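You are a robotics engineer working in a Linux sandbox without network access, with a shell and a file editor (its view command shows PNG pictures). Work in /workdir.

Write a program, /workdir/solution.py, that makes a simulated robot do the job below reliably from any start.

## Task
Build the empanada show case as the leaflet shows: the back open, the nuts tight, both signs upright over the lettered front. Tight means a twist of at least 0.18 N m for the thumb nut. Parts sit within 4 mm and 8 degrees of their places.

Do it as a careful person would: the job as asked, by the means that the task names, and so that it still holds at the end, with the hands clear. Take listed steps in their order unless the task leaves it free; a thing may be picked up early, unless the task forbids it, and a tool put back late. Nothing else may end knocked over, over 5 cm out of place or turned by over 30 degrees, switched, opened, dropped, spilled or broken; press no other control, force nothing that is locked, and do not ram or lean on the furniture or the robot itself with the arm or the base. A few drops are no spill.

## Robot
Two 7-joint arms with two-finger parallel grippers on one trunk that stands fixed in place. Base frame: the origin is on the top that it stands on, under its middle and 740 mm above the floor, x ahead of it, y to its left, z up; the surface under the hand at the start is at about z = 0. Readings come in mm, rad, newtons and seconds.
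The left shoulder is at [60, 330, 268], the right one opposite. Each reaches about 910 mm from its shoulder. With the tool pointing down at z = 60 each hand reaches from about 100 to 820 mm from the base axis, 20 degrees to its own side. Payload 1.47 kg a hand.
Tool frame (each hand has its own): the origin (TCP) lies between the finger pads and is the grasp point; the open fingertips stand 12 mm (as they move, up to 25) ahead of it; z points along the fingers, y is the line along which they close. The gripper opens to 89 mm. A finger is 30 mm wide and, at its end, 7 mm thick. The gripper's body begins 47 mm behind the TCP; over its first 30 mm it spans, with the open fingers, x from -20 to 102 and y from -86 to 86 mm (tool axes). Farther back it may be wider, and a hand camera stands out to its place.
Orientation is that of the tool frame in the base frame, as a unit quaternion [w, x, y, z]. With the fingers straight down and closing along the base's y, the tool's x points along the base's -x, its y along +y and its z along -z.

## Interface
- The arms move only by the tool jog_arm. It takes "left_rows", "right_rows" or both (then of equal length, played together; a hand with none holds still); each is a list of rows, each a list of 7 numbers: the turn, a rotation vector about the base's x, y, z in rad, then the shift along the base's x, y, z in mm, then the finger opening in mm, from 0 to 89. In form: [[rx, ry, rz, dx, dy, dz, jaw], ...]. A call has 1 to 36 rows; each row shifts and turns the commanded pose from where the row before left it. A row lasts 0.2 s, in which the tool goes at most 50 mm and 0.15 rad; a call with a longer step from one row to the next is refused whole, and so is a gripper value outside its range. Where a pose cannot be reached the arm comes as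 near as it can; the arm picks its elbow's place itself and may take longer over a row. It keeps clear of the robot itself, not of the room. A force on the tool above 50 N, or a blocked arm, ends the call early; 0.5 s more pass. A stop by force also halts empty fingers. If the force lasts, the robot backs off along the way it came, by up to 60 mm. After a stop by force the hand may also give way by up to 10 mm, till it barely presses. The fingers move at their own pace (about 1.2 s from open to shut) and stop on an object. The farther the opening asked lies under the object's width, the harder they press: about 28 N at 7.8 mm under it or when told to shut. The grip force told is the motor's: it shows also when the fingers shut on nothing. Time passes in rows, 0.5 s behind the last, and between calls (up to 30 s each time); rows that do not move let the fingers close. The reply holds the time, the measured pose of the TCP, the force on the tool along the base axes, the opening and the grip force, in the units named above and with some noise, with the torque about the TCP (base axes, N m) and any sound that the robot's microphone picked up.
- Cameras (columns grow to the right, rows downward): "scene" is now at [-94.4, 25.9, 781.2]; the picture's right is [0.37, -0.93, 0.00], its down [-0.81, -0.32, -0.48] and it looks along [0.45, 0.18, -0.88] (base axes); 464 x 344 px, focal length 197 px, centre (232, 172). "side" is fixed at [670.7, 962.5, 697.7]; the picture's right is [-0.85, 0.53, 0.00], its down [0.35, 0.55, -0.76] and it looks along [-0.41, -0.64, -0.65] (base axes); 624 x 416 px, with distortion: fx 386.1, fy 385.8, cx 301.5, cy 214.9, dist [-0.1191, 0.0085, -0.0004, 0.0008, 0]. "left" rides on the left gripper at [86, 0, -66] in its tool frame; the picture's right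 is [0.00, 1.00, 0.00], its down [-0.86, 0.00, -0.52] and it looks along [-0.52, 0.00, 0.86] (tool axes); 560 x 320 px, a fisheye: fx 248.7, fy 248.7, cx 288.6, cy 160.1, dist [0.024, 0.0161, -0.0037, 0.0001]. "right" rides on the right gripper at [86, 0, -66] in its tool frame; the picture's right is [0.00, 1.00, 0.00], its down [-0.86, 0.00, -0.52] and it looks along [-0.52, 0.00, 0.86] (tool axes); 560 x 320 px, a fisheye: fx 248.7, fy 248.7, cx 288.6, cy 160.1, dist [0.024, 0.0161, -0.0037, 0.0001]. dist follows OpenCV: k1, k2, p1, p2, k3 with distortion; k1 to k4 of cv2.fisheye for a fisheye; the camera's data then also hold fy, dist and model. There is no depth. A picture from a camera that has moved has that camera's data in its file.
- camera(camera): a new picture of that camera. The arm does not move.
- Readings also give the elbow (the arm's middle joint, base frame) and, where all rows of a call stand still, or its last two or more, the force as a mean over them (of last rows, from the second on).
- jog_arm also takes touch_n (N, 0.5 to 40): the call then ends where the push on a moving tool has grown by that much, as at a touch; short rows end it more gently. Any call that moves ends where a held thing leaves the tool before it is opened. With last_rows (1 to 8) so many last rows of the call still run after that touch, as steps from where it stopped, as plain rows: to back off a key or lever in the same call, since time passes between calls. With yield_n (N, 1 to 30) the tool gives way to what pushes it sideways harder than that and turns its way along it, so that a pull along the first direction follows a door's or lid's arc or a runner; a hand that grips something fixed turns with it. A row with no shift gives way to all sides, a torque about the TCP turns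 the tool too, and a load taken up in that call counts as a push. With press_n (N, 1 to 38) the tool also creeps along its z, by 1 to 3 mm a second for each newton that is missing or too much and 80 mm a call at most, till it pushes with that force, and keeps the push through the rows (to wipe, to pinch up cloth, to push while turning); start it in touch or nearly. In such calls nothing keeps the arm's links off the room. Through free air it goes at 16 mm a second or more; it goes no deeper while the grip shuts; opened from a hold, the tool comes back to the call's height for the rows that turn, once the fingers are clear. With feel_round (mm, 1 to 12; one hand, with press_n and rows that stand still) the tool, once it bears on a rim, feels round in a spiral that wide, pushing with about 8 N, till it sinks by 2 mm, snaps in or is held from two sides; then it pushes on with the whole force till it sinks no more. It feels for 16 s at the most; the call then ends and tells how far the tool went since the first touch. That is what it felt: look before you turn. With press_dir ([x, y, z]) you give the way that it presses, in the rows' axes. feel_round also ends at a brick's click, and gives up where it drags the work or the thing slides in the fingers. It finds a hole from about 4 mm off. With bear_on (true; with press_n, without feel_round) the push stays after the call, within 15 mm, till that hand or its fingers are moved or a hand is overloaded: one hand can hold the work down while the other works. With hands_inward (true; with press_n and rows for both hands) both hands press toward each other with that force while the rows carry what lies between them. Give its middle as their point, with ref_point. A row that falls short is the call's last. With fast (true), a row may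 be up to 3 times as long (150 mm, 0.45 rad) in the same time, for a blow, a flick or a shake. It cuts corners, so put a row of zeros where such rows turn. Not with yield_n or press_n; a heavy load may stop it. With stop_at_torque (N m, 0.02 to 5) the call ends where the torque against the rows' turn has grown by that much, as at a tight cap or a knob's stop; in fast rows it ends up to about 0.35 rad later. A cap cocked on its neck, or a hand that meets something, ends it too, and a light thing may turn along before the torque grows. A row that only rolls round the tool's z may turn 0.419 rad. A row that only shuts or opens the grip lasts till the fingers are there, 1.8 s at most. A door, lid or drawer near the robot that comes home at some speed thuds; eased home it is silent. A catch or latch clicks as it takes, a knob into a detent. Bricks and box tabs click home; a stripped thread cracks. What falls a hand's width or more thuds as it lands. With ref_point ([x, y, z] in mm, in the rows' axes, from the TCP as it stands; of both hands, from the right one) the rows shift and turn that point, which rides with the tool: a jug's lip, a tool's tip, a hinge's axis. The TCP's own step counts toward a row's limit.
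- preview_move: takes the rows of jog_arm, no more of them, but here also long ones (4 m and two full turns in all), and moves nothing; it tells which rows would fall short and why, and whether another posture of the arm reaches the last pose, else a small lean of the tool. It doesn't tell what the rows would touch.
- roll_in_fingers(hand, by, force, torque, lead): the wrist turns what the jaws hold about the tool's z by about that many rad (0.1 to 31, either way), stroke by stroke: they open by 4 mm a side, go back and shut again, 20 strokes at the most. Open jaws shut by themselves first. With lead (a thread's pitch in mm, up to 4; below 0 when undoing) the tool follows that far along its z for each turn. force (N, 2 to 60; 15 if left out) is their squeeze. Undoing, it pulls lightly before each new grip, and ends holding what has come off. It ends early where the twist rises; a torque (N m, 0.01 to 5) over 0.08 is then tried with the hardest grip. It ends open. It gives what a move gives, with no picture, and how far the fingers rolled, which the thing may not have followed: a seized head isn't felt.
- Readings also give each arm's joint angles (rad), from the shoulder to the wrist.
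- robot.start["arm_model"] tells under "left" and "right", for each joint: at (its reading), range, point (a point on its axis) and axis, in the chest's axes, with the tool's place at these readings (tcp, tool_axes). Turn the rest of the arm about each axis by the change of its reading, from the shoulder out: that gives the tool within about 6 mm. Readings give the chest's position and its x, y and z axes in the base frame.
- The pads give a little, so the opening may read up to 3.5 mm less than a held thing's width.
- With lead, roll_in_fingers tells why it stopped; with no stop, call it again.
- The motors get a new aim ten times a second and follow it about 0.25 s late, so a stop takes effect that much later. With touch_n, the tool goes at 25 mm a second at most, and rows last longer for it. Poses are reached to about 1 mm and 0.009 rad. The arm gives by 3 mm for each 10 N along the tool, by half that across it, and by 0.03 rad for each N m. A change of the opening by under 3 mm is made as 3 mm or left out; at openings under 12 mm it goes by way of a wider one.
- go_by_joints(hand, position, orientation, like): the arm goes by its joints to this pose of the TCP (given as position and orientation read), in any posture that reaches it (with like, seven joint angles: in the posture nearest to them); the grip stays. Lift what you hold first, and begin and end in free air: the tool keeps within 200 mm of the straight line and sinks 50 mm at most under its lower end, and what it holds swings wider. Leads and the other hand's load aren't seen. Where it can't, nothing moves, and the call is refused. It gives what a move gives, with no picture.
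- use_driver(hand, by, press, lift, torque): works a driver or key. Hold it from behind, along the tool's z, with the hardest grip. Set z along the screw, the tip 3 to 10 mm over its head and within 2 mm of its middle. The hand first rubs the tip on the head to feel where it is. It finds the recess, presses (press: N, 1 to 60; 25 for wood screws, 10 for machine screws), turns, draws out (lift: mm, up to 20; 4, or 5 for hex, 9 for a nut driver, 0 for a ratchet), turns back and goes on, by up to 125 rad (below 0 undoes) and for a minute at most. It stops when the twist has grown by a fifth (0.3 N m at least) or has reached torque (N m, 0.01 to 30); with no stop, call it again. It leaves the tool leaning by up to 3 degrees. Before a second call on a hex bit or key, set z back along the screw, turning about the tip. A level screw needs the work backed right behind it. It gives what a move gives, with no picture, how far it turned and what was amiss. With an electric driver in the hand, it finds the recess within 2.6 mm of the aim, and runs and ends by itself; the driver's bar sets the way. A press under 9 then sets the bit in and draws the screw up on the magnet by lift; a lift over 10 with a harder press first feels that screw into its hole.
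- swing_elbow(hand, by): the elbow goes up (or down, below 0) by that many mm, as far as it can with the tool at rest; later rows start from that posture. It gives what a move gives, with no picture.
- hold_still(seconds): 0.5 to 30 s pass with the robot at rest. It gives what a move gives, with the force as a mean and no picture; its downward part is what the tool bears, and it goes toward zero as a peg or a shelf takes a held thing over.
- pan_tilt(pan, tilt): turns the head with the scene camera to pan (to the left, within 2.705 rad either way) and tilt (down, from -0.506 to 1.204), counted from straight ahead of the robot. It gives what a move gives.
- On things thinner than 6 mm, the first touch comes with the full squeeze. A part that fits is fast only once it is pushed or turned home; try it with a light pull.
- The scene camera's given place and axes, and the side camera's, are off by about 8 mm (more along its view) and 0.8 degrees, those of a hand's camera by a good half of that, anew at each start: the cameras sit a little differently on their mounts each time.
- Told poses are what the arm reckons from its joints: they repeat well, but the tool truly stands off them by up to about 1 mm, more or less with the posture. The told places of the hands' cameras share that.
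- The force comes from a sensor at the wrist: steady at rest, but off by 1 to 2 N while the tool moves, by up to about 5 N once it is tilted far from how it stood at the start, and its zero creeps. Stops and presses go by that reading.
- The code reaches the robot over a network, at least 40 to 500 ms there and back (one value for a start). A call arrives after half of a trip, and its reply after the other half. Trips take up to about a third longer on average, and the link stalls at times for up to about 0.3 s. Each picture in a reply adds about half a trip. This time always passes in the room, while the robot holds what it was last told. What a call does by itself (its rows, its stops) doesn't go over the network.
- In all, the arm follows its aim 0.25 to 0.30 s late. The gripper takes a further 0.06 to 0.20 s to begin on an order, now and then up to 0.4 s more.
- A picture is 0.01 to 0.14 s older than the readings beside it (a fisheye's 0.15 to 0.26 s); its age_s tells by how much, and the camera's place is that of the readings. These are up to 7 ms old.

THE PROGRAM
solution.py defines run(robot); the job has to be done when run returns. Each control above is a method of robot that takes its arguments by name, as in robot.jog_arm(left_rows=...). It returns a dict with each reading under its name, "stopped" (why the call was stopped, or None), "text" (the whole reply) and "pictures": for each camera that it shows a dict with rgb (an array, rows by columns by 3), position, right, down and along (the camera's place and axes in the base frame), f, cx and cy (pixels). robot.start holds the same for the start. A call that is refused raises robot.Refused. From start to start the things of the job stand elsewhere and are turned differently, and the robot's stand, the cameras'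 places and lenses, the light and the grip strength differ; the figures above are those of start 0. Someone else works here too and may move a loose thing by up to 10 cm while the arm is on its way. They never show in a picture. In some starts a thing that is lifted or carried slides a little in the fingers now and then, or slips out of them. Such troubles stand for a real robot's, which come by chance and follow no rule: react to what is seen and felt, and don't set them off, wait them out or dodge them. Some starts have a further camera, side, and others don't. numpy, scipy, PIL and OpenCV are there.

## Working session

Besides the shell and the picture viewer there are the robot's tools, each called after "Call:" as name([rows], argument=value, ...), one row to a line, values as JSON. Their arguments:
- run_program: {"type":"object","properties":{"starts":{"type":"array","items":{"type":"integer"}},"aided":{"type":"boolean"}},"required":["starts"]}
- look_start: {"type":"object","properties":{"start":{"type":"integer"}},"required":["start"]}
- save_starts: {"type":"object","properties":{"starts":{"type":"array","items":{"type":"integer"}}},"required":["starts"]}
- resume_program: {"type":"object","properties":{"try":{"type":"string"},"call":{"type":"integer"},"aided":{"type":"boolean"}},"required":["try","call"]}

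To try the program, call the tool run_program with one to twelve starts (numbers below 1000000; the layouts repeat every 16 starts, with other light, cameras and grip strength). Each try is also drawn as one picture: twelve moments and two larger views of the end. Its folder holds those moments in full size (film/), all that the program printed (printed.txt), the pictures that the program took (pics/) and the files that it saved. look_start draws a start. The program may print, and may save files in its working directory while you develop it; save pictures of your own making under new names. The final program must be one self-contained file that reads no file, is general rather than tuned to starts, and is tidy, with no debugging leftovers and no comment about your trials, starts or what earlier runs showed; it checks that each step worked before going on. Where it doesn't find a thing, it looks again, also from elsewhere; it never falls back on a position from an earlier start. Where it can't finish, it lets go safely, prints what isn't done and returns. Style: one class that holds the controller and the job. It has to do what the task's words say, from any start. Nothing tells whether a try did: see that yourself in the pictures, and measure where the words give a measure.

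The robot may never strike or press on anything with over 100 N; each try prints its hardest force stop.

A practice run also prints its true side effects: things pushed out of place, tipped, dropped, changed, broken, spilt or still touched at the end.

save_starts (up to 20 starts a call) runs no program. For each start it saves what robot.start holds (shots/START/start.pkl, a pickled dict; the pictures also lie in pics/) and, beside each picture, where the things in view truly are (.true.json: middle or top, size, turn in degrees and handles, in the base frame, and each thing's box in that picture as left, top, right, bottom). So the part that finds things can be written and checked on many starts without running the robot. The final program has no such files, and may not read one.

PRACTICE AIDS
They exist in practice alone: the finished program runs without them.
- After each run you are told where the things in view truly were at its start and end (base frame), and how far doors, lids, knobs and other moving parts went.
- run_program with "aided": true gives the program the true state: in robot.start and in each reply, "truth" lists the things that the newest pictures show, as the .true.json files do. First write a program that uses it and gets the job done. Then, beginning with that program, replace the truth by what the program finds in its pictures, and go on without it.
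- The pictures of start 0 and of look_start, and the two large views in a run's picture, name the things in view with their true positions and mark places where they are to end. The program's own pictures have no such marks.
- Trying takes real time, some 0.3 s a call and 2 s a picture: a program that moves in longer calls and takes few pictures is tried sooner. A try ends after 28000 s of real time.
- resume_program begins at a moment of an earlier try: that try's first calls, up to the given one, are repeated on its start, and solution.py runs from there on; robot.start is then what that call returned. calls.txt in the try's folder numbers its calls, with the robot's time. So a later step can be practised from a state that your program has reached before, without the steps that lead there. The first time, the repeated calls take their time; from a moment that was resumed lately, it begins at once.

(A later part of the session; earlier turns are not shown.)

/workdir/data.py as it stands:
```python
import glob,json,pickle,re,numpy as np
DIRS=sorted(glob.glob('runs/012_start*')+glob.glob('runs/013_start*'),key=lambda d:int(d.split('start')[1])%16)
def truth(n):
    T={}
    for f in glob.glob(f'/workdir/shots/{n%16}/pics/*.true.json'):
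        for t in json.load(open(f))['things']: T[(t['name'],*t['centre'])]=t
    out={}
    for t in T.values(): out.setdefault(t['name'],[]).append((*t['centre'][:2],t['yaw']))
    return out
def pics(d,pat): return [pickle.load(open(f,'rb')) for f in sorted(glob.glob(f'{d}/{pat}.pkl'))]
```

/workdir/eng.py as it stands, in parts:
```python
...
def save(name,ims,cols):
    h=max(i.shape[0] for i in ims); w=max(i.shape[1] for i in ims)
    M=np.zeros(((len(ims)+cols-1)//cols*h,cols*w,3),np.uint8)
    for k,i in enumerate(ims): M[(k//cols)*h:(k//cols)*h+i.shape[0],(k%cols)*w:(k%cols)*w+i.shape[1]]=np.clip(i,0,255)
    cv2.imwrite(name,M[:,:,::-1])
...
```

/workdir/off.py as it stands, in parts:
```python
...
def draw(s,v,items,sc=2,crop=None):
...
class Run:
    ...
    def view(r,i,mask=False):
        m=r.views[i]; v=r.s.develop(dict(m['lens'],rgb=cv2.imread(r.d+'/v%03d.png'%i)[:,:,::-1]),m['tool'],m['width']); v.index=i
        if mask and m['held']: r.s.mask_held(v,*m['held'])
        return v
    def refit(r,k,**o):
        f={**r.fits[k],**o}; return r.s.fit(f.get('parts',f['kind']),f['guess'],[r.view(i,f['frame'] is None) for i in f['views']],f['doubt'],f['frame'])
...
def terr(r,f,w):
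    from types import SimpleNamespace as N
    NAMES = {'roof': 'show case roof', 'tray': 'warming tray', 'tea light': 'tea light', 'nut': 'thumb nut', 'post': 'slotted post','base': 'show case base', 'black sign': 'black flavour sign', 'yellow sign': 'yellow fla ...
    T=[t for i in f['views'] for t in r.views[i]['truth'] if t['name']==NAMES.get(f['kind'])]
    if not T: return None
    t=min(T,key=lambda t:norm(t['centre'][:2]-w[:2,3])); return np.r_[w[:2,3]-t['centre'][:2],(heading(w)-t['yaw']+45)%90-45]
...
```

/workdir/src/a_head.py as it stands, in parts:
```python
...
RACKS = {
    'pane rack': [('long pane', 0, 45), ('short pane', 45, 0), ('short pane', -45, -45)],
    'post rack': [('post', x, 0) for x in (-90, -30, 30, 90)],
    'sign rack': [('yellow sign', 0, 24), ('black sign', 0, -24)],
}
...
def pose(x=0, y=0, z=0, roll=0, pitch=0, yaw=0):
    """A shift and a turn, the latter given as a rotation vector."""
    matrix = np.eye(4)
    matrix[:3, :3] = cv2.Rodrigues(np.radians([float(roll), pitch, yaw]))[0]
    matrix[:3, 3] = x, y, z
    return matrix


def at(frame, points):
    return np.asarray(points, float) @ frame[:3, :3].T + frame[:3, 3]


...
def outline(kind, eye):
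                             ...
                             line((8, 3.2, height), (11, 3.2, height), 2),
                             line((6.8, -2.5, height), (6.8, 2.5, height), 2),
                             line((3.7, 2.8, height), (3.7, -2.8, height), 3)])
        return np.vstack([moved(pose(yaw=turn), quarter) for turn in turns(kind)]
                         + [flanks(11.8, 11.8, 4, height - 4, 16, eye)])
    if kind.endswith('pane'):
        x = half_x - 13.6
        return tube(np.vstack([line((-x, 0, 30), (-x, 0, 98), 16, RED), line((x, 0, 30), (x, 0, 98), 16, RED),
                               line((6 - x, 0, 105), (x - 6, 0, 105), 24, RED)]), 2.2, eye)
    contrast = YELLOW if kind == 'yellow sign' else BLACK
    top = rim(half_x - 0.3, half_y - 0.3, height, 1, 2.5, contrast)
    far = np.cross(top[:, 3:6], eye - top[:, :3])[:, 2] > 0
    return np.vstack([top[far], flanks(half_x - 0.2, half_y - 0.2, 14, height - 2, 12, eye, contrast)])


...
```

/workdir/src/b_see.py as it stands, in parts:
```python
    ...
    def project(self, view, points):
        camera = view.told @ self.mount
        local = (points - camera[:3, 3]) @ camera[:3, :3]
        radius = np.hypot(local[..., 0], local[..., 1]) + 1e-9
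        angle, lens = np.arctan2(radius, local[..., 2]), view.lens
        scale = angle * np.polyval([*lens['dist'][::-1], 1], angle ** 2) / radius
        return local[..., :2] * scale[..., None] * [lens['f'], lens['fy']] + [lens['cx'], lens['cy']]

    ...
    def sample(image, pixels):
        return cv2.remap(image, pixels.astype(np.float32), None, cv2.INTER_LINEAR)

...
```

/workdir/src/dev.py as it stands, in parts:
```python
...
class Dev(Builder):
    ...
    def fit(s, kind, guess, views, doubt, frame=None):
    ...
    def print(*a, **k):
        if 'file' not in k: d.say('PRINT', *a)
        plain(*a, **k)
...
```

View /workdir/runs/015_start4/film/11_281s.png

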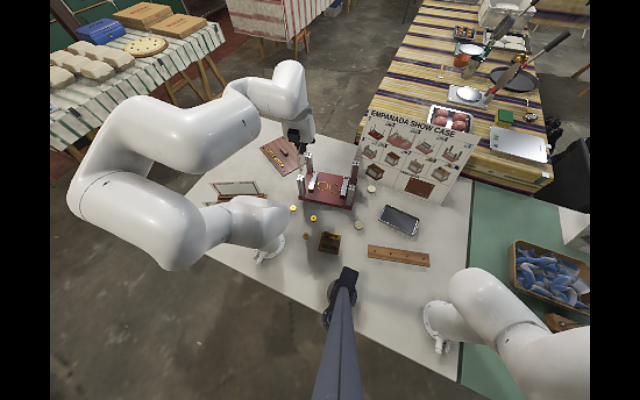

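```bash
cd /workdir && for s in 5 6 11; do echo "#### $s"; ./lg runs/015_start$s/log.txt | grep -n "could not reach" | head -1; n=$(./lg runs/015_start$s/log.txt | grep -n "could not reach" | head -1 | cut -d: -f1); ./lg runs/015_start$s/log.txt | sed -n "$((n-12)),$((n+3))p" | cut -c1-420; done
```

```text
#### 5
140: 221.2 PRINT post: the arm could not reach
 201.1 jog_ 4 [480.4 301.2 314.8] case[-100.7 61.2] tw91 w 41.6 F [-0.1 0.1 -0.3] T [-0.01, -0.01, -0.03]
 202.2 fit#60 base v22 q0.69 [413.3 204.2] d [0. -0.1 0.1] vs truth [0.3 0.2] -0.2 z0 tilt 0
 202.2 fit#61 post v22 q0.91 [480.3 302.5] d [0. -0.6 -0.9] vs truth [0.3 0.5] -1.1 z27 tilt 0
 202.2 ===== post [-102. -62.]
 205.3 go_b [172.6 -203.5 315. ] tw62 w 41.6 F [0.2 0.1 0.1] T [-0.01, 0.04, -0.02]
 205.3 prev 6 [172.6 -203.5 315. ] tw62 w 41.6 F [0.2 0.1 0.1] T [-0.01, 0.04, -0.02] left hand would fall short: row 2, 3, 4, 5, 6 (row 2: the arm would meet the other arm; short by 22.0 mm and 0.0 rad; no clear posture reaches the last pose from here; it does with the tool turned by [-0.244, 0.07, 0.0] rad about the base axes)
 210.5 go_b [171.6 -203.8 314.9] tw-118 w 41.6 F [0.2 0. 0.1] T [0.0, 0.04, -0.02]
 210.5 prev 6 [171.6 -203.8 314.9] tw-118 w 41.6 F [0.2 0. 0.1] T [0.0, 0.04, -0.02] left hand would fall short: row 1, 2, 3, 4, 5, 6 (row 1: the arm would meet the other arm; short by 15.0 mm and 0.0 rad; no clear posture reaches the last pose from here; it does with the tool turned by [-0.244, 0.07, 0.0] rad about the base axes)
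 216.7 go_b [171.8 -203.7 314.3] tw152 w 41.6 F [0.2 -0.1 0.1] T [0.02, 0.02, -0.01]
 216.7 prev 6 [171.8 -203.7 314.3] tw152 w 41.6 F [0.2 -0.1 0.1] T [0.02, 0.02, -0.01] left hand would fall short: row 2, 3, 4, 5, 6 (row 2: the arm would meet the other arm; short by 34.0 mm and 0.0 rad; no clear posture reaches the last pose from here; it does with the tool turned by [0.07, 0.244, 0.0] rad about the base axes)
 221.2 go_b [171.6 -204.1 315.7] tw-27 w 41.6 F [0.1 0. 0. ] T [0.0, 0.02, -0.02]
 221.2 prev 6 [171.6 -204.1 315.7] tw-27 w 41.6 F [0.1 0. 0. ] T [0.0, 0.02, -0.02] left hand would fall short: row 1, 2, 3, 4, 5, 6 (row 1: the arm would meet the other arm; short by 14.0 mm and 0.0 rad; no clear posture reaches the last pose from here; it does with the tool turned by [-0.122, 0.227, 0.0] rad about the base axes)
 221.2 PRINT post: the arm could not reach
 222.1 jog_ 1 [171.6 -204. 315.5] tw-27 w 41.6 F [0.1 -0.1 0. ] T [0.02, 0.01, -0.02]
 225.2 go_b [399.8 560.9 370. ] tw-34 w 41.6 F [0.1 0.2 0.4] T [-0.03, 0.01, -0.02]
 228.8 go_b [299.6 399.7 369.9] tw-106 w 41.6 F [0.1 0. 0.2] T [0.01, 0.0, -0.02]
#### 6
135: 255.6 PRINT post: the arm could not reach
 225.0 jog_ 23 {'touch_n': 7} [422.7 334.3 146.5] case[-102. 62.] tw-83 w 24.1 F [-0.1 0.1 -0.7] T [0.02, -0.02, 0.0]
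 226.1 jog_ 1 [421.6 334. 145.7] case[-101.9 60.9] tw-83 w 24.1 F [0.1 1.2 -1.1] T [0.01, 0.01, 0.0]
 227.8 jog_ 7 {'touch_n': 3} [422.7 334.2 141. ] case[-101.9 62. ] tw-83 w 24.1 F [0. 0.5 -1.2] T [0.01, 0.03, 0.01] stopped in row 4: TOUCH
 243.5 jog_ 3 {'press_n': 8, 'feel_round': 3} [415.3 337.5 130.8] case[-106.2 55.1] tw-83 w 24.1 F [-1.4 -1.3 12.5] T [-0.03, 0.01, -0.01] the left tool went since the first touch: [-7.2, 3.5, -0.9]
 245.4 jog_ 1 [415.2 337.3 130.8] case[-106. 55.] tw-83 w 41.5 F [-0.1 -0.1 0.1] T [0.03, -0.01, 0.0]
 246.9 jog_ 3 [412.6 338.4 155.1] case[-107.5 52.6] tw-83 w 41.5 F [0.1 0.1 0. ] T [0.0, 0.01, 0.0]
 248.5 jog_ 4 [412.1 335. 309. ] case[-104.2 51.6] tw-83 w 41.5 F [0.1 -0.1 0. ] T [0.02, 0.0, 0.01]
 249.9 fit#60 base v22 q0.93 [371.7 226.3] d [-1.9 -3. 1.7] vs truth [-0.3 0.3] 0.4 z0 tilt 0
 249.9 fit#61 post v22 q0.83 [415.3 337.4] d [-0.4 -0.8 -0.6] vs truth [0.3 0.4] 0.8 z27 tilt 0
 249.9 ===== post [-102. -62.]
 249.9 REFUSED go_by_joints it found no way there; nothing moved [109.31189867264669, -160.80241909757174, 315.0]
 255.6 jog_ 19 [121.7 -155.5 309. ] tw-98 w 41.5 F [-0.1 0.1 0.4] T [-0.01, -0.01, 0.0] left hand out of reach, approached as far as the arm can: row 19 (row 19: the arm would meet the other arm; short by 13.0 mm and 0.035 rad)
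 255.6 PRINT post: the arm could not reach
 256.7 jog_ 1 [122.1 -155.2 309. ] tw-98 w 41.5 F [-0.2 0.2 0.3] T [-0.02, -0.03, 0.01]
 257.7 jog_ 1 [122. -154.8 315.3] tw-98 w 41.5 F [0. -0.1 0.3] T [0.01, 0.0, -0.01]
 261.1 go_b [399.4 560. 370.1] tw-34 w 41.5 F [0.1 -0.4 0.1] T [0.06, 0.0, 0.03]
#### 11
111: 176.4 PRINT post: the arm could not reach
 164.5 jog_ 1 [420.3 128.3 145.8] case[101.9 62. ] tw120 w 24.1 F [-0.3 -0.4 -0.8] T [0.05, 0.0, 0.0]
 166.6 jog_ 7 {'touch_n': 3} [420. 128.4 131.4] case[101.8 61.7] tw120 w 24.1 F [0.1 -0.2 0.7] T [0.02, 0.02, 0.0] stopped in row 7: TOUCH
 167.8 jog_ 1 [420. 128.4 131.4] case[101.8 61.7] tw120 w 41.7 F [0.2 -0.2 0.7] T [0.02, 0.04, 0.0]
 169.0 jog_ 3 [419.6 128.7 161.6] case[101.4 61.3] tw120 w 41.7 F [-0.3 -0.2 0.7] T [0.01, -0.04, 0.0]
 170.4 jog_ 4 [419.3 129.1 314.9] case[101. 61.] tw120 w 41.7 F [-0.1 -0.1 0.1] T [0.0, 0.0, 0.02]
 171.4 fit#53 base v18 q0.87 [356.6 229.3] d [-0.1 -0.1 0.2] vs truth [0.6 1.3] 0.1 z0 tilt 0
 171.4 fit#54 post v18 q0.93 [420.1 128.8] d [-0.3 -0.4 -0.5] vs truth [0.1 0.8] -0.3 z27 tilt 0
 171.4 ===== post [-102. 62.]
 173.4 go_b [142.2 -173.3 314.4] tw136 w 41.7 F [-0.1 0.2 0.6] T [-0.04, -0.02, 0.0]
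 173.4 prev 6 [142.2 -173.3 314.4] tw136 w 41.7 F [-0.1 0.2 0.6] T [-0.04, -0.02, 0.0] left hand would fall short: row 1, 2, 3, 4, 5, 6 (row 1: the arm would meet the other arm; short by 18.0 mm and 0.0 rad; no clear posture reaches the last pose from here; it does with the tool turned by [-0.157, -0.209, 0.0] rad about the base axes)
 173.4 REFUSED go_by_joints it found no way there; nothing moved [143.04824055018, -173.41425504947358, 315.0]
 176.4 jog_ 26 [143. -173.3 315.3] tw69 w 41.7 F [0.3 -0.1 0.3] T [0.01, 0.04, 0.0] left hand out of reach, approached as far as the arm can: row 11 (row 11: the arm would meet the other arm; short by 0.0 mm and 0.122 rad)
 176.4 PRINT post: the arm could not reach
 177.2 jog_ 1 [143. -173.4 315.2] tw69 w 41.7 F [0.4 -0.2 0.4] T [0.01, 0.05, 0.01]
 180.7 go_b [399.6 560.1 370.2] tw-34 w 41.7 F [0. 0.1 0.4] T [-0.04, 0.01, 0.0]
 184.2 go_b [299.9 400. 370.1] tw-106 w 41.7 F [0.4 0. 0.1] T [-0.01, 0.07, -0.01]
```

```bash
cd /workdir && ./lg runs/015_start2/log.txt | grep -v "fit#.* v[0-9]* q0.[0-9]* \[.*rack" | grep -n -B14 -A40 "left the fingers" | cut -c1-300 | head -90
```

```text
127- 231.0 jog_ 4 [440.9 343.2 314.9] case[-101.4 61.3] tw94 w 41.6 F [0.3 -0.2 -0.3] T [0.02, 0.05, 0.02]
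128- 232.2 fit#60 base v22 q0.70 [389.6 235.9] d [0.2 -0.5 -0.1] vs truth [-0.4 0.9] -0.3 z0 tilt 0
129- 232.2 fit#61 post v22 q0.86 [440.2 344.3] d [-0.9 -1. -0.1] vs truth [-0.8 1.3] 0.6 z27 tilt 0
130- 232.2 ===== post [-102. -62.]
131- 234.9 go_b [180.7 -188.3 314.5] tw73 w 41.6 F [-0.1 -0.4 -0.4] T [0.04, 0.01, 0.03]
132- 236.4 fit#62 post v23 q0.97 [182.3 -187.9] d [-0.1 -0.4 1.2] vs truth [1.3 1.1] 1.2 z8 tilt 0
133- 238.5 jog_ 4 [183.2 -188.1 168.3] tw75 w 41.6 F [0.2 -0.4 0.2] T [0.04, 0.05, 0.02]
134- 239.7 fit#63 post v24 q0.94 [181.8 -188.5] d [-0.6 0.5 0.1] vs truth [0.8 0.5] 1.4 z8 tilt 0
135- 241.2 jog_ 1 [181.5 -187.9 167.7] tw75 w 41.6 F [0.1 -0.2 -0.5] T [0.03, 0.02, 0.02]
136- 244.3 jog_ 12 {'touch_n': 5} [181.8 -188.3 112.1] tw75 w 41.6 F [0.3 -0.2 -0.5] T [0.03, 0.06, 0.03]
137- 245.9 jog_ 1 [181.8 -188.3 112.3] tw75 w 24.0 F [0.1 -0.1 0. ] T [-0.02, 0.01, 0.02]
138- 247.5 jog_ 4 [182. -188.1 134.5] tw75 w 24.0 F [0.4 -0.4 -1.7] T [0.06, 0.07, 0.03]
139- 249.5 jog_ 5 [182.1 -187.7 314.2] tw75 w 24.0 F [0.5 -0.1 -1.2] T [0.01, 0.08, 0.02]
140- 254.1 jog_ 20 [324.5 322. 314.5] case[-92.1 -56.3] tw95 w 14.4 F [0.5 -0.2 0.1] T [0.04, 0.08, 0.02] stopped in row 19: the held thing left the tool
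141: 254.1 PRINT post: the post left the fingers
142- 255.8 jog_ 1 [324.4 322.1 314.4] case[-92.2 -56.4] tw95 w 41.6 F [0.5 0. 0.1] T [0.0, 0.08, 0.03]
143- 259.8 go_b [400.2 559.7 370.2] tw-34 w 41.6 F [0.5 0. -0.3] T [0.0, 0.08, 0.02]
144- 264.2 go_b [300.2 399.2 369.4] tw-106 w 41.6 F [0.4 -0.2 -0.3] T [0.01, 0.08, 0.02]
145- 269.3 go_b [400.4 299.5 369.7] case[-62.2 17. ] tw5 w 41.6 F [0.2 0.1 -0.3] T [-0.02, 0.03, 0.02]
146- 274.3 go_b [299.7 199.9 370.3] case[26.9 -93.1] tw119 w 41.6 F [0.2 0.3 -0.1] T [-0.04, 0.04, 0.02]
147- 277.7 go_b [219. -20.7 370.2] tw156 w 41.6 F [0.2 0.3 0.1] T [-0.07, 0.05, 0.02]
148- 282.1 go_b [299.8 -170.2 370.1] tw64 w 41.6 F [0.4 0.1 -0.1] T [-0.03, 0.07, 0.03]
149- 286.1 go_b [379.6 -1. 370. ] tw46 w 41.6 F [0.2 0.2 -0.1] T [-0.04, 0.03, 0.02]
150- 287.4 fit#64 base v31 q0.74 [390. 236.2] d [-0.3 0.4 0.2] vs truth [-0. 1.2] -0.1 z0 tilt 0
151- 287.4 spot roof 0.98[444. 520.]
152- 287.4 spot pane rack 0.45[188. -96.] 0.42[200. 548.] 0.30[576. -252.]
153- 287.4 fit#66 pane rack v31 q0.06 [185.5 -98.3] d [-1.7 3. 1.8] 
154- 287.4 fit#67 pane rack v31 q0.06 [189.1 -97.5] d [1.7 0.7 0.1] 
155- 287.4 fit#68 pane rack v31 q0.44 [198.4 557.6] d [8.6 4.5 0.6] 
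156- 287.4 fit#69 pane rack v31 q0.78 [196.8 553.7] d [-4.4 -4.8 0.7] 
157- 287.4 fit#70 pane rack v31 q0.10 [575.5 -254. ] d [-2. 0.6 -0. ] 
158- 287.4 fit#71 pane rack v31 q0.08 [575.2 -252.2] d [0.2 -0.8 -0.2] 
159- 287.4 spot post rack 0.81[188. -96.] 0.41[544. -240.] 0.36[168. 32.]
160- 287.4 fit#72 post rack v31 q0.27 [185.8 -98.1] d [-2.2 2.1 2.3] 
161- 287.4 fit#73 post rack v31 q0.27 [185.8 -98.1] d [2.2 -2.1 2.3] 
162- 287.4 fit#74 post rack v31 q0.25 [544.3 -239.1] d [0.9 -0.4 0.7] 
163- 287.4 fit#75 post rack v31 q0.25 [544.3 -239.1] d [-0.9 0.4 0.7] 
164- 287.4 fit#76 post rack v31 q0.25 [170.5 32.7] d [-0.1 -2.6 -0.4] 
165- 287.4 fit#77 post rack v31 q0.25 [170.5 32.7] d [0.1 2.6 -0.4] 
166- 287.4 spot sign rack 0.60[160. 108.] 0.43[544. -212.] 0.22[556. -4.]
167- 287.4 fit#78 sign rack v31 q0.57 [155.9 105.2] d [-4.6 -1.9 1.1] 
168- 287.4 fit#79 sign rack v31 q0.45 [162.2 106.6] d [-1.8 -1.9 1.1] 
169- 287.4 fit#80 sign rack v31 q0.54 [156.3 105.3] d [4.2 1.8 0.4] 
170- 287.4 fit#81 sign rack v31 q0.94 [156. 105.1] d [2. -4.5 0.4] 
171- 287.4 fit#82 sign rack v31 q0.11 [541.6 -213.6] d [0.6 2.8 -1. ] 
172- 287.4 fit#83 sign rack v31 q0.16 [554.2 -219.6] d [-1.6 12.6 -4.9] 
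173- 287.4 fit#84 sign rack v31 q0.20 [554.2 -220.9] d [13.5 0.7 -1.1] 
174- 287.4 fit#85 sign rack v31 q0.13 [543.4 -213.1] d [-1.2 -0.3 -3.9] 
175- 287.4 fit#86 sign rack v31 q0.16 [555.8 -5.8] d [-1.8 -0.2 -2.4] 
176- 287.4 fit#87 sign rack v31 q0.15 [556.9 3.6] d [0.5 -7.6 0.7] 
177- 287.4 fit#88 sign rack v31 q0.22 [554.3 -10.2] d [6.4 -0.6 0. ] 
178- 287.4 fit#89 sign rack v31 q0.19 [554.5 -8.9] d [-0.7 -5.1 1.2] 
179- 287.4 spot tray 0.65[376. -148.]
180- 287.4 spot tea light 0.96[250.5 165. ] 0.84[262.5 30. ]
181- 287.4 spot nut 0.92[96. 250.5] 0.91[148.5 190.5] 0.89[225. 283.5] 0.78[256.5 363. ]
```

```bash
cd /workdir && cat > t.py <<'E'
from off import *
ims=[]
for d in ('015_start1','015_start4'):
    r=Run(d); f=r.fits[69]; v=r.view(f['views'][0])
    for name,parts in (('rack',[('pane rack',pose(-45,0,-8))]),('both',[('short pane',pose()),('pane rack',pose(-45,0,-8))])):
        w,q=r.s.fit(parts,f['guess'],[v],(7,7,0,0,0,4)); print(d,name,q,terr(r,f,w))
    ims.append(draw(r.s,v,[([('short pane',pose()),('pane rack',pose(-45,0,-8)),('long pane',pose(-45,45,0)),('short pane',pose(-90,-45,0))],w)],4)[350:1280,900:1900])
save('v/a.png',ims,2)
E
python3 t.py
```

```text
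015_start1 rack 0.7307692307692307 [-0.31  0.1   0.01]
015_start1 both 0.6380597014925373 [0.38 0.06 0.3 ]
015_start4 rack 0.7006802721088435 [0.33 1.47 0.27]
015_start4 both 0.6091954022988506 [1.02 1.2  0.49]
```

View /workdir/v/a.png

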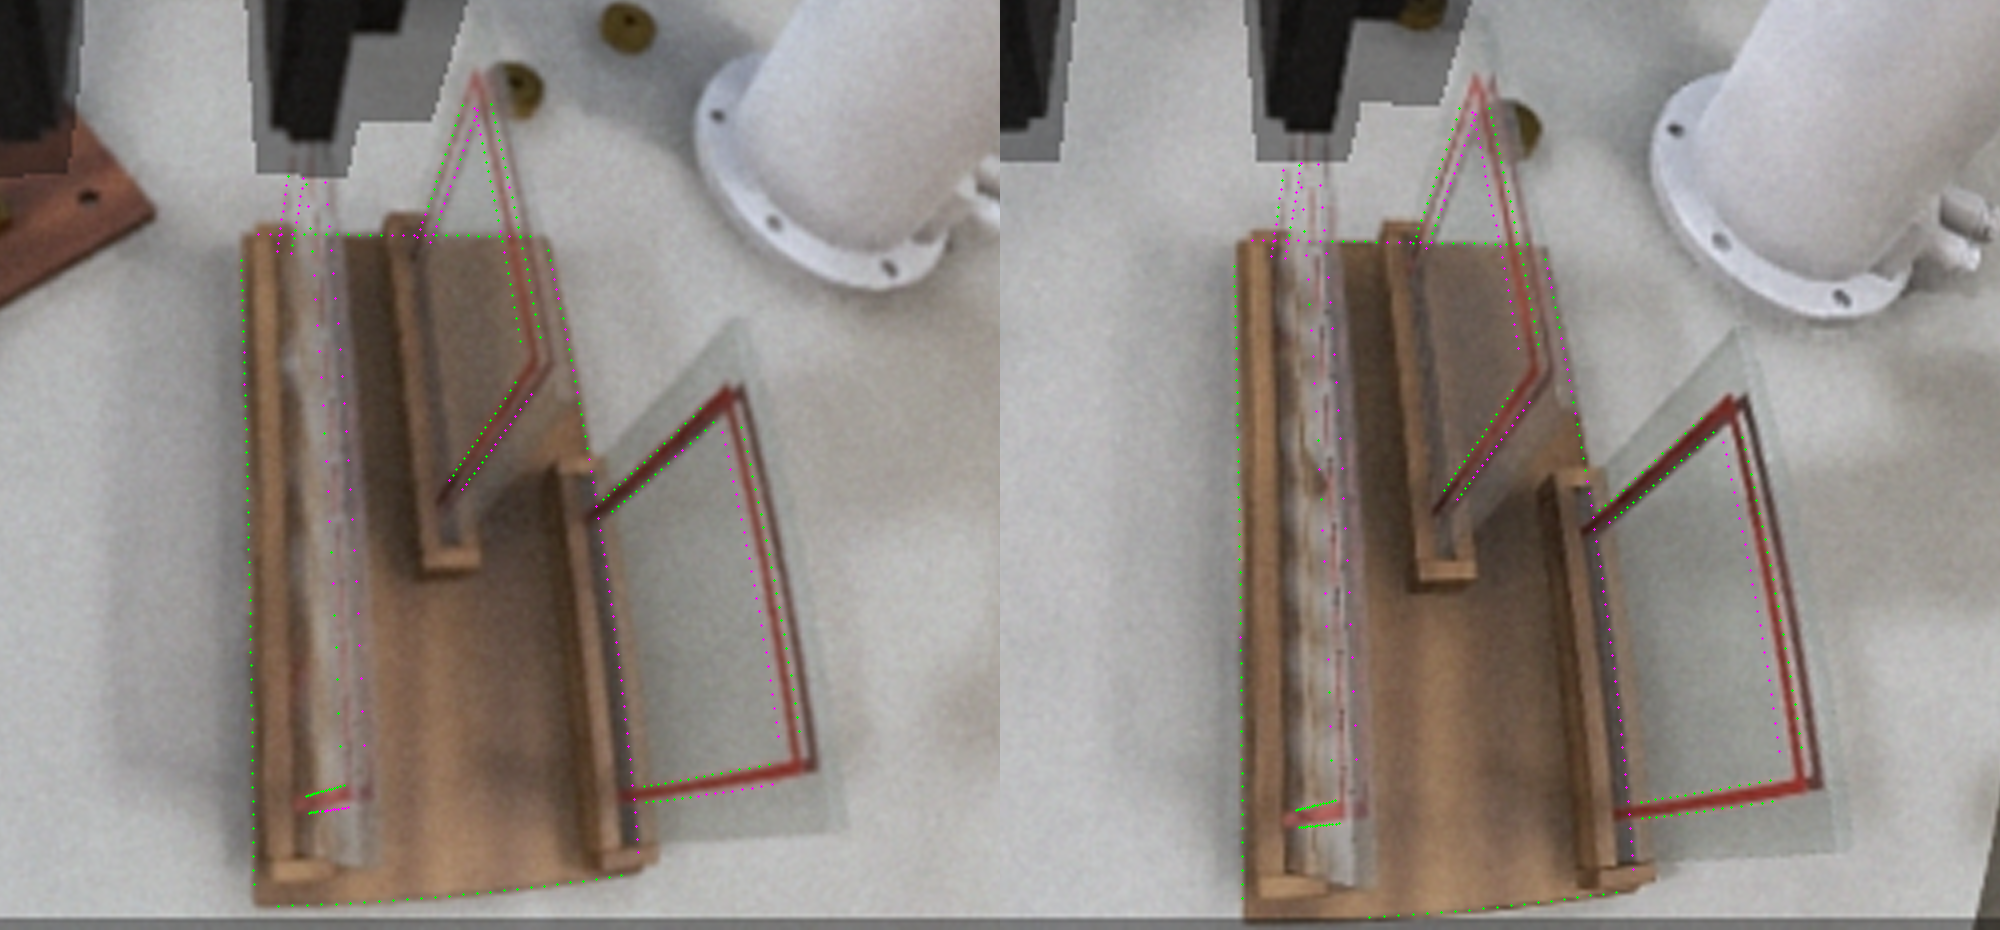

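```bash
cd /workdir && cat > t.py <<'E'
from off import *
ims=[]
for d in ('015_start1','015_start4'):
    r=Run(d); f=r.fits[69]; v=r.view(f['views'][0])
    w,q=r.s.fit([('pane rack',pose(-45,0,-8))],f['guess'],[v],(7,7,0,0,0,4))
    W=w@pose(-90,-45,0); eye=at(inv(W),v.told[:3,3]); print(eye)
    X,Z=np.meshgrid(np.arange(-70,70,.2),np.arange(130,-5,-.2))
    P=at(W,np.dstack([X,np.full(X.shape,2*np.sign(eye[1])),Z]))
    im=np.clip(r.s.sample(v.rgb,r.s.project(v,P))*1.2,0,255).astype(np.uint8)
    for x in (-54.5,-45,45,54.5): im[::6,int((x+70)*5)]=(0,255,255)
    for z in (0,10,105,110,118): im[int((130-z)*5),::6]=(0,255,255)
    ims.append(im)
save('v/a.png',ims,2)
E
python3 t.py
```

```text
[-41.94 122.35 292.9 ]
[-42.32 121.77 294.4 ]
```

View /workdir/v/a.png

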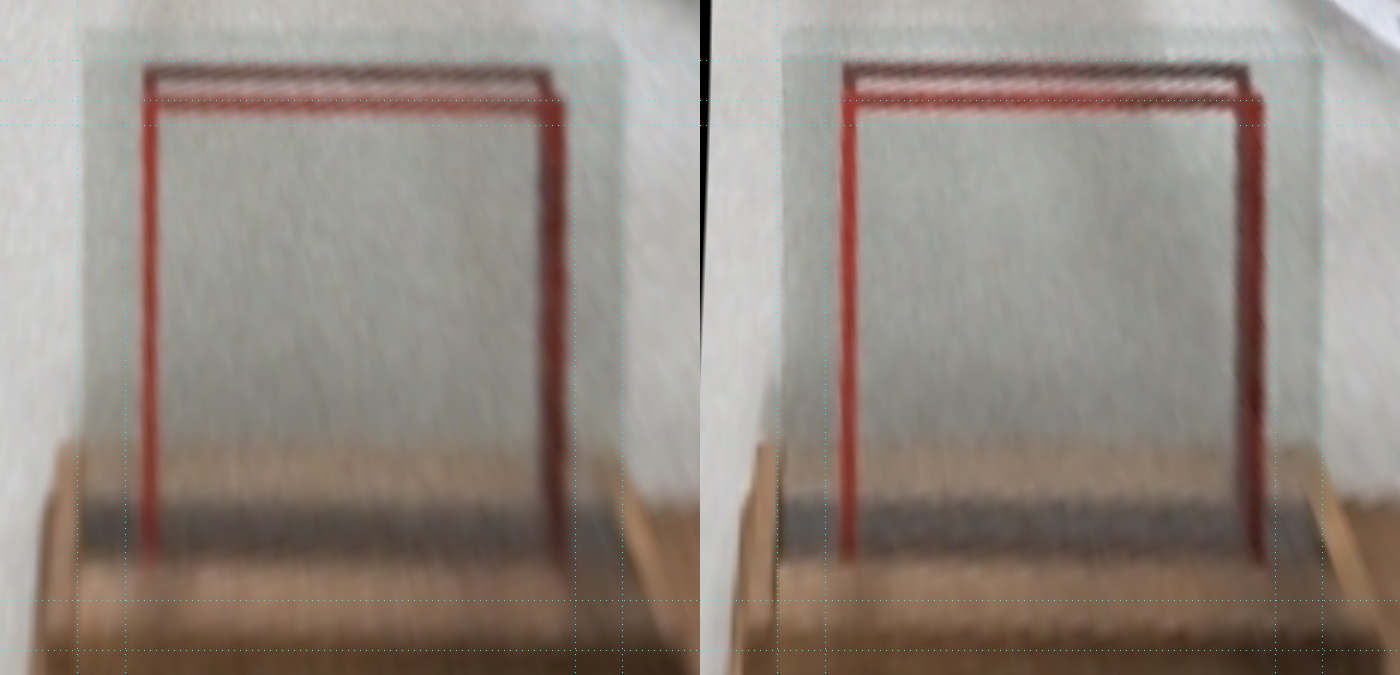

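```bash
cd /workdir && sed -i 's/line((6 - x, 0, 105), (x - 6, 0, 105), 24, RED)/line((6 - x, 0, 109.5), (x - 6, 0, 109.5), 24, RED)/' src/a_head.py && cat > t.py <<'E'
from off import *
for d in ('015_start1','015_start4'):
    r=Run(d); f=r.fits[69]; v=r.view(f['views'][0])
    for name,parts in (('pane','short pane'),('rack',[('pane rack',pose(-45,0,-8))]),('both',[('short pane',pose()),('pane rack',pose(-45,0,-8))])):
        w,q=r.s.fit(parts,f['guess'],[v],(7,7,0,0,0,4)); print(d,name,'%.2f'%q,terr(r,f,w))
for d in sorted(glob.glob('runs/01[345]_*')):
    if not os.path.exists(d+'/log.pkl'): continue
    r=Run(d[5:]); out=[]
    ks=[k for k,f in enumerate(r.fits) if f['kind']=='pane rack'][:2]
    qs=[r.refit(k) for k in ks]; rack=max(qs,key=lambda a:a[1])[0]
    views=[r.view(i) for i in r.fits[ks[0]]['views']]
    for kind,x,y in RACKS['pane rack']:
        g=rack@pose(x,y,8); w,q=r.s.fit(kind,g,views,(2,2,0,0,0,1)); f=dict(r.fits[ks[0]],kind=kind)
        out.append('%.2f %s %s'%(q,terr(r,f,g)[:2].round(1) if terr(r,f,g) is not None else '',terr(r,f,w)[:2].round(1) if terr(r,f,w) is not None else ''))
    print(d[5:],['%.2f'%q for _,q in qs],*out,sep=' | ')
E
python3 t.py
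```

```text
015_start1 pane 0.71 [1.79 1.   0.33]
015_start1 rack 0.73 [-0.31  0.1   0.01]
015_start1 both 0.54 [0.83 0.21 0.5 ]
015_start4 pane 0.69 [1.5  1.09 0.87]
015_start4 rack 0.70 [0.33 1.47 0.27]
015_start4 both 0.58 [1.06 1.46 0.56]
014_start0 | ['0.79', '0.79'] | 0.41 [-76.6  46.2] [-73.4  49.9] | 0.23 [ 39.1 -23.4] [ 33.7 -28.2] | 0.67 [ 39.4 -22.7] [ 43.3 -19.8]
014_start1 | ['0.90', '0.90'] | 0.26 [-83.4 -32.7] [-84.  -28.2] | 0.05 [42.1 16.6] [41.7 16.1] | 0.30 [42.8 16.2] [42.8 21.3]
014_start2 | ['0.81', '0.81'] | 0.52 [-86.6  27.9] [-84.6  32.3] | 0.21 [ 42.8 -12.7] [ 37.1 -11. ] | 0.64 [ 42.7 -13.1] [45.6 -9.1]
014_start3 | ['0.81', '0.81'] | 0.41 [-88.9  15.6] [-86.4  20.3] | 0.21 [44.6 -5. ] [39.6 -6.3] | 0.56 [44.9 -5. ] [47.3 -1.5]
015_start1 | ['0.40', '0.58'] | 0.40 [0.7 0.3] [2.2 0.8] | 0.35 [1.1 0.1] [1.8 0.4] | 0.49 [0.5 0.6] [0.9 0.6]
015_start11 | ['0.42', '0.78'] | 0.83 [0.7 1.8] [2.1 1. ] | 0.78 [0.7 0.8] [1.7 0.2] | 0.89 [1.2 1.4] [1.6 1.1]
015_start2 | ['0.48', '0.86'] | 0.90 [-0.5  0.8] [0.3 0.4] | 0.87 [0.1 0.4] [0.5 0.1] | 0.93 [0.2 0.8] [0.  0.8]
015_start4 | ['0.41', '0.56'] | 0.47 [0.9 1.3] [3.4 2.1] | 0.37 [1.7 1. ] [3.1 1.4] | 0.46 [1.3 1.5] [1.7 1.5]
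015_start5 | ['0.40', '0.55'] | 0.36 [0.8 2. ] [2.3 2.1] | 0.30 [0.8 1.4] [2.5 1.5] | 0.42 [0.9 1.8] [1.3 1.8]
015_start6 | ['0.35', '0.61'] | 0.42 [0.7 0.1] [2.  0.3] | 0.45 [ 0.7 -0.4] [ 1.9 -0.3] | 0.58 [ 1.  -0.2] [ 1.4 -0.5]
```

```bash
cd /workdir && cat > t.py <<'E'
from off import *
for d in sorted(glob.glob('runs/01[45]_*')):
    r=Run(d[5:]); out=[]
    for k,f in enumerate(r.fits):
        if len(f['views'])>1 and f['kind'] in('post','black sign','yellow sign'):
            e=terr(r,f,f['where']); out.append('%s%.2f%s'%(f['kind'][0],f['q'],'' if e is not None and norm(e[:2])<8 else '*'))
        if len(f['views'])>1 and f['kind']=='post rack' and f['q']>0 and r.fits[k-1]['kind']!='post rack': out.append('\n   rack %.2f'%f['q'])
    print(d[5:],*out)
E
python3 t.py; ./lg runs/015_start6/log.txt | sed -n '/===== post \[-102. 62/,/===== post \[-102. -62/p' | cut -c1-250;  ./lg runs/015_start11/log.txt | sed -n '/===== post \[102. -62/,/===== post \[102. 62/p' | cut -c1-250
```

```text
014_start0 
   rack 0.61 p0.79 p0.89 p0.82 p0.84 y0.98 b0.98 
   rack 0.60 p0.79 p0.85 p0.85 p0.82 y0.98 b0.96 
   rack 0.59 p0.79 p0.86 p0.84 p0.82 y0.98 b0.98
014_start1 
   rack 0.66 p0.85 p0.91 p0.89 p0.83 y0.98 b0.97
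014_start2 
   rack 0.58 p0.87 p0.85 p0.88 p0.90 y0.98 b1.00
014_start3 
   rack 0.57 p0.79 p0.77 p0.79 p0.83 y0.99 b0.98 
   rack 0.56 p0.74 p0.77 p0.80 p0.81 y0.98 b0.98
015_start1 
   rack 0.72 p0.85 p0.90 p0.89 p0.81 y0.98 b0.97
015_start11 
   rack 0.61 p0.78 p0.80 p0.84 p0.85 y0.99 b0.92 
   rack 0.41 p0.81 p0.84 p0.30* p0.23* y0.92 b0.94 
   rack 0.40 p0.82 p0.86 p0.32* p0.23* y0.92 b0.94
015_start2 
   rack 0.69 p0.89 p0.83 p0.88 p0.90 y0.98 b1.00 
   rack 0.27 p0.11* p0.29* p0.30* p0.18* y0.99 b0.98 
   rack 0.26 p0.11* p0.28* p0.30* p0.14* y0.99 b0.99
015_start4 
   rack 0.66 p0.83 p0.84 p0.87 p0.85 y0.99 b1.00
015_start5 
   rack 0.25 p0.81 p0.80 p0.84 p0.86 y0.93 b0.93 
   rack 0.35 p0.83 p0.29* p0.31* p0.24* y1.00 b0.91 
   rack 0.36 p0.80 p0.32* p0.34* p0.23* y1.00 b0.92
015_start6 
   rack 0.65 p0.75 p0.83 p0.83 p0.82 y1.00 b0.97 
   rack 0.38 p0.78 p0.32* p0.29* p0.22* y1.00 b0.94 
   rack 0.37 p0.80 p0.33* p0.26* p0.21* y1.00 b0.95
 185.4 ===== post [-102. 62.]
 189.8 go_b [112.8 -101.6 314.9] tw-10 w 41.5 F [-0.2 -0.1 0.1] T [0.02, -0.03, 0.0]
 189.8 prev 6 [112.8 -101.6 314.9] tw-10 w 41.5 F [-0.2 -0.1 0.1] T [0.02, -0.03, 0.0] left hand would fall short: row 1, 2, 3, 4, 5, 6 (row 1: the arm would meet the other arm; short by 14.0 mm and 0.0 rad; another posture of the arm reaches the las
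 193.0 go_b [113.4 -101.4 314.6] tw-100 w 41.5 F [0.3 -0.2 0.4] T [0.04, 0.06, 0.0]
 194.8 fit#55 post v19 q0.90 [112.9 -101.3] d [-0.2 0.3 -1.5] vs truth [-0.1 -0.3] -0.9 z8 tilt 0
 197.0 jog_ 4 [113.2 -101.5 167.4] tw-101 w 41.5 F [0. -0.2 0.3] T [0.05, -0.01, 0.0]
 198.4 fit#56 post v20 q0.98 [112.7 -101.5] d [-0.2 0.2 -0.8] vs truth [-0.3 -0.5] -1.7 z8 tilt 0
 200.1 jog_ 1 [112.4 -102. 167.5] tw-102 w 41.5 F [0.2 -0.4 0.3] T [0.06, 0.03, 0.0]
 203.4 jog_ 12 {'touch_n': 5} [112.6 -101.3 112.5] tw-102 w 41.5 F [0.1 -0.3 0.3] T [0.05, 0.01, 0.01]
 205.1 jog_ 1 [112.7 -101.7 112.8] tw-102 w 24.1 F [0.5 -0.3 0.3] T [0.02, 0.03, 0.0]
 206.7 jog_ 4 [112.4 -101.2 134.7] tw-102 w 24.1 F [-0.2 -0.3 -0.9] T [0.04, -0.03, 0.0]
 208.7 jog_ 5 [112.1 -100.8 314.1] tw-102 w 24.1 F [0.1 -0.2 -1.1] T [0.04, 0.02, 0.0]
 213.1 jog_ 17 [422.7 334.3 314.5] case[-101.9 61.6] tw-83 w 24.1 F [0.2 -0.2 -1.1] T [0.03, 0.04, 0.0]
 214.8 truth in hand [-0.1 -0.1 -0.5] tilt 0
 214.8 fit#57 post v21 q0.89 [422.9 333.7] d [-3.6] HELD 
 214.8 fit#58 post v21 q0.85 [422.9 333.7] d [-0. -0.8 -0.6] HELD 
 214.8 fit#59 base v21 q0.93 [374.9 224.9] d [0.2 -0.3 0. ] vs truth [-0.1 -0.1] -0.3 z0 tilt 0
 216.5 jog_ 1 [422.9 333.9 286.3] case[-101.6 62.2] tw-83 w 24.1 F [0. -0.2 -0.8] T [0.03, 0.01, 0.01]
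 219.4 jog_ 10 {'touch_n': 3} [422.6 333.4 258.3] case[-101.2 61.8] tw-83 w 24.1 F [0.4 0.1 -0.6] T [-0.01, 0.06, 0.0]
 225.0 jog_ 23 {'touch_n': 7} [422.7 334.3 146.5] case[-102. 62.] tw-83 w 24.1 F [-0.1 0.1 -0.7] T [0.02, -0.02, 0.0]
 226.1 jog_ 1 [421.6 334. 145.7] case[-101.9 60.9] tw-83 w 24.1 F [0.1 1.2 -1.1] T [0.01, 0.01, 0.0]
 227.8 jog_ 7 {'touch_n': 3} [422.7 334.2 141. ] case[-101.9 62. ] tw-83 w 24.1 F [0. 0.5 -1.2] T [0.01, 0.03, 0.01] stopped in row 4: TOUCH
 243.5 jog_ 3 {'press_n': 8, 'feel_round': 3} [415.3 337.5 130.8] case[-106.2 55.1] tw-83 w 24.1 F [-1.4 -1.3 12.5] T [-0.03, 0.01, -0.01] the left tool went since the first touch: [-7.2, 3.5, -0.9]
 245.4 jog_ 1 [415.2 337.3 130.8] case[-106. 55.] tw-83 w 41.5 F [-0.1 -0.1 0.1] T [0.03, -0.01, 0.0]
 246.9 jog_ 3 [412.6 338.4 155.1] case[-107.5 52.6] tw-83 w 41.5 F [0.1 0.1 0. ] T [0.0, 0.01, 0.0]
 248.5 jog_ 4 [412.1 335. 309. ] case[-104.2 51.6] tw-83 w 41.5 F [0.1 -0.1 0. ] T [0.02, 0.0, 0.01]
 249.9 fit#60 base v22 q0.93 [371.7 226.3] d [-1.9 -3. 1.7] vs truth [-0.3 0.3] 0.4 z0 tilt 0
 249.9 fit#61 post v22 q0.83 [415.3 337.4] d [-0.4 -0.8 -0.6] vs truth [0.3 0.4] 0.8 z27 tilt 0
 249.9 ===== post [-102. -62.]
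 58.2 ===== post [102. -62.]
 80.9 jog_ 1 [362.5 168.1 315.1] case[62. 2.3] tw-60 w 88.8 F [0.2 -0.2 0.6] T [0.02, 0.03, 0.02]
 82.5 go_b [210.1 -75.3 314.9] tw-55 w 88.8 F [0.6 -0.3 0.3] T [0.05, 0.1, 0.0]
 83.6 fit#41 post v11 q0.97 [211.4 -74.8] d [0.2 -0. -0.1] vs truth [1.4 1.2] 0.2 z8 tilt 0
 85.1 jog_ 4 [211.7 -74.6 168.1] tw-55 w 41.7 F [-0.1 0.1 0.3] T [-0.01, -0.01, 0.01]
 86.1 fit#42 post v12 q0.96 [211. -75.] d [-0.3 0.2 0.5] vs truth [1. 1.] 0.7 z8 tilt 0
 87.0 jog_ 1 [210.7 -75.9 168.1] tw-55 w 41.7 F [0.2 0. 0. ] T [0.01, 0.03, 0.0]
 90.0 jog_ 12 {'touch_n': 5} [210.5 -75.4 112.6] tw-55 w 41.7 F [0.1 -0.1 0.7] T [0.02, 0.02, 0.01]
 91.4 jog_ 1 [210.5 -75.4 112.6] tw-54 w 24.1 F [0.1 -0.3 0.6] T [0.03, 0.02, 0.01]
 92.8 jog_ 4 [210.9 -75.6 134.2] tw-54 w 24.1 F [0.2 0.1 -0.8] T [-0.03, 0.04, -0.01]
 94.4 jog_ 5 [210.7 -74.4 313.6] tw-54 w 24.1 F [-0.1 -0.1 -1.3] T [0.01, -0.02, -0.01]
 96.9 jog_ 9 [299.1 125.9 314.6] case[102.3 -62.3] tw-48 w 24.1 F [0.3 -0.2 -1.2] T [0.02, 0.05, 0.0]
 98.0 truth in hand [0.9 -0.2 -0.3] tilt 0
 98.0 fit#43 post v13 q0.51 [298.6 125.9] d [-4.7] HELD 
 98.0 fit#44 post v13 q0.56 [298.5 127.6] d [-1.6 0.5 -0.4] HELD 
 98.0 fit#45 base v13 q0.83 [359.1 230.2] d [-0.2 0.6 -0. ] vs truth [1.1 1.2] -0.4 z0 tilt 0
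 98.9 jog_ 1 [300.3 126.5 285.7] case[102.1 -61.7] tw-48 w 24.1 F [-0.2 -0.3 -1. ] T [0.04, -0.02, 0.0]
 101.5 jog_ 10 {'touch_n': 3} [299.9 126.5 258.1] case[102.1 -62.1] tw-48 w 24.1 F [-0.5 -0.3 -0.4] T [0.04, 0.01, 0.01]
 106.7 jog_ 23 {'touch_n': 7} [299.5 126.6 145. ] case[101.9 -62.5] tw-48 w 24.1 F [-0.3 -0.3 -0.6] T [-0.04, -0.01, 0.01]
 107.5 jog_ 1 [299.5 126.8 145.1] case[101.7 -62.4] tw-48 w 24.1 F [-2.5 -1.8 -1.3] T [-0.05, -0.06, 0.01]
 108.8 jog_ 7 {'touch_n': 3} [299.5 126.5 141.8] case[102. -62.5] tw-48 w 24.1 F [-3.2 -1.1 0.3] T [-0.03, 0.01, 0.01] stopped in row 4: TOUCH
 127.2 jog_ 3 {'press_n': 8, 'feel_round': 3} [294.8 124.5 129.7] case[103.9 -67.2] tw-47 w 24.1 F [1.1 1.3 7.3] T [0.17, 0.05, 0.0] the left tool went since the first touch: [-4.7, -2.1, -2.0]
 128.8 jog_ 1 [294.9 124.5 129.7] case[103.9 -67.1] tw-47 w 41.7 F [0.1 -0.4 0.4] T [0.05, 0.03, 0.0]
 130.0 jog_ 3 [292.4 125.8 155.6] case[102.5 -69.6] tw-47 w 41.7 F [0.2 -0.3 0.4] T [0.04, 0.04, 0.0]
 131.4 jog_ 4 [292.1 126.4 310.2] case[101.9 -69.9] tw-47 w 41.7 F [-0.1 -0.1 0.1] T [0.01, -0.01, 0.0]
 132.4 fit#46 base v14 q0.81 [356.9 229.7] d [0.5 -2.2 -0.4] vs truth [0.9 1.7] 0.2 z0 tilt 0
 132.4 fit#47 post v14 q0.97 [295.6 125.7] d [0.8 -1.3 0.3] vs truth [0.6 0.7] 0.5 z27 tilt 0
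 132.4 ===== post [102. 62.]
```

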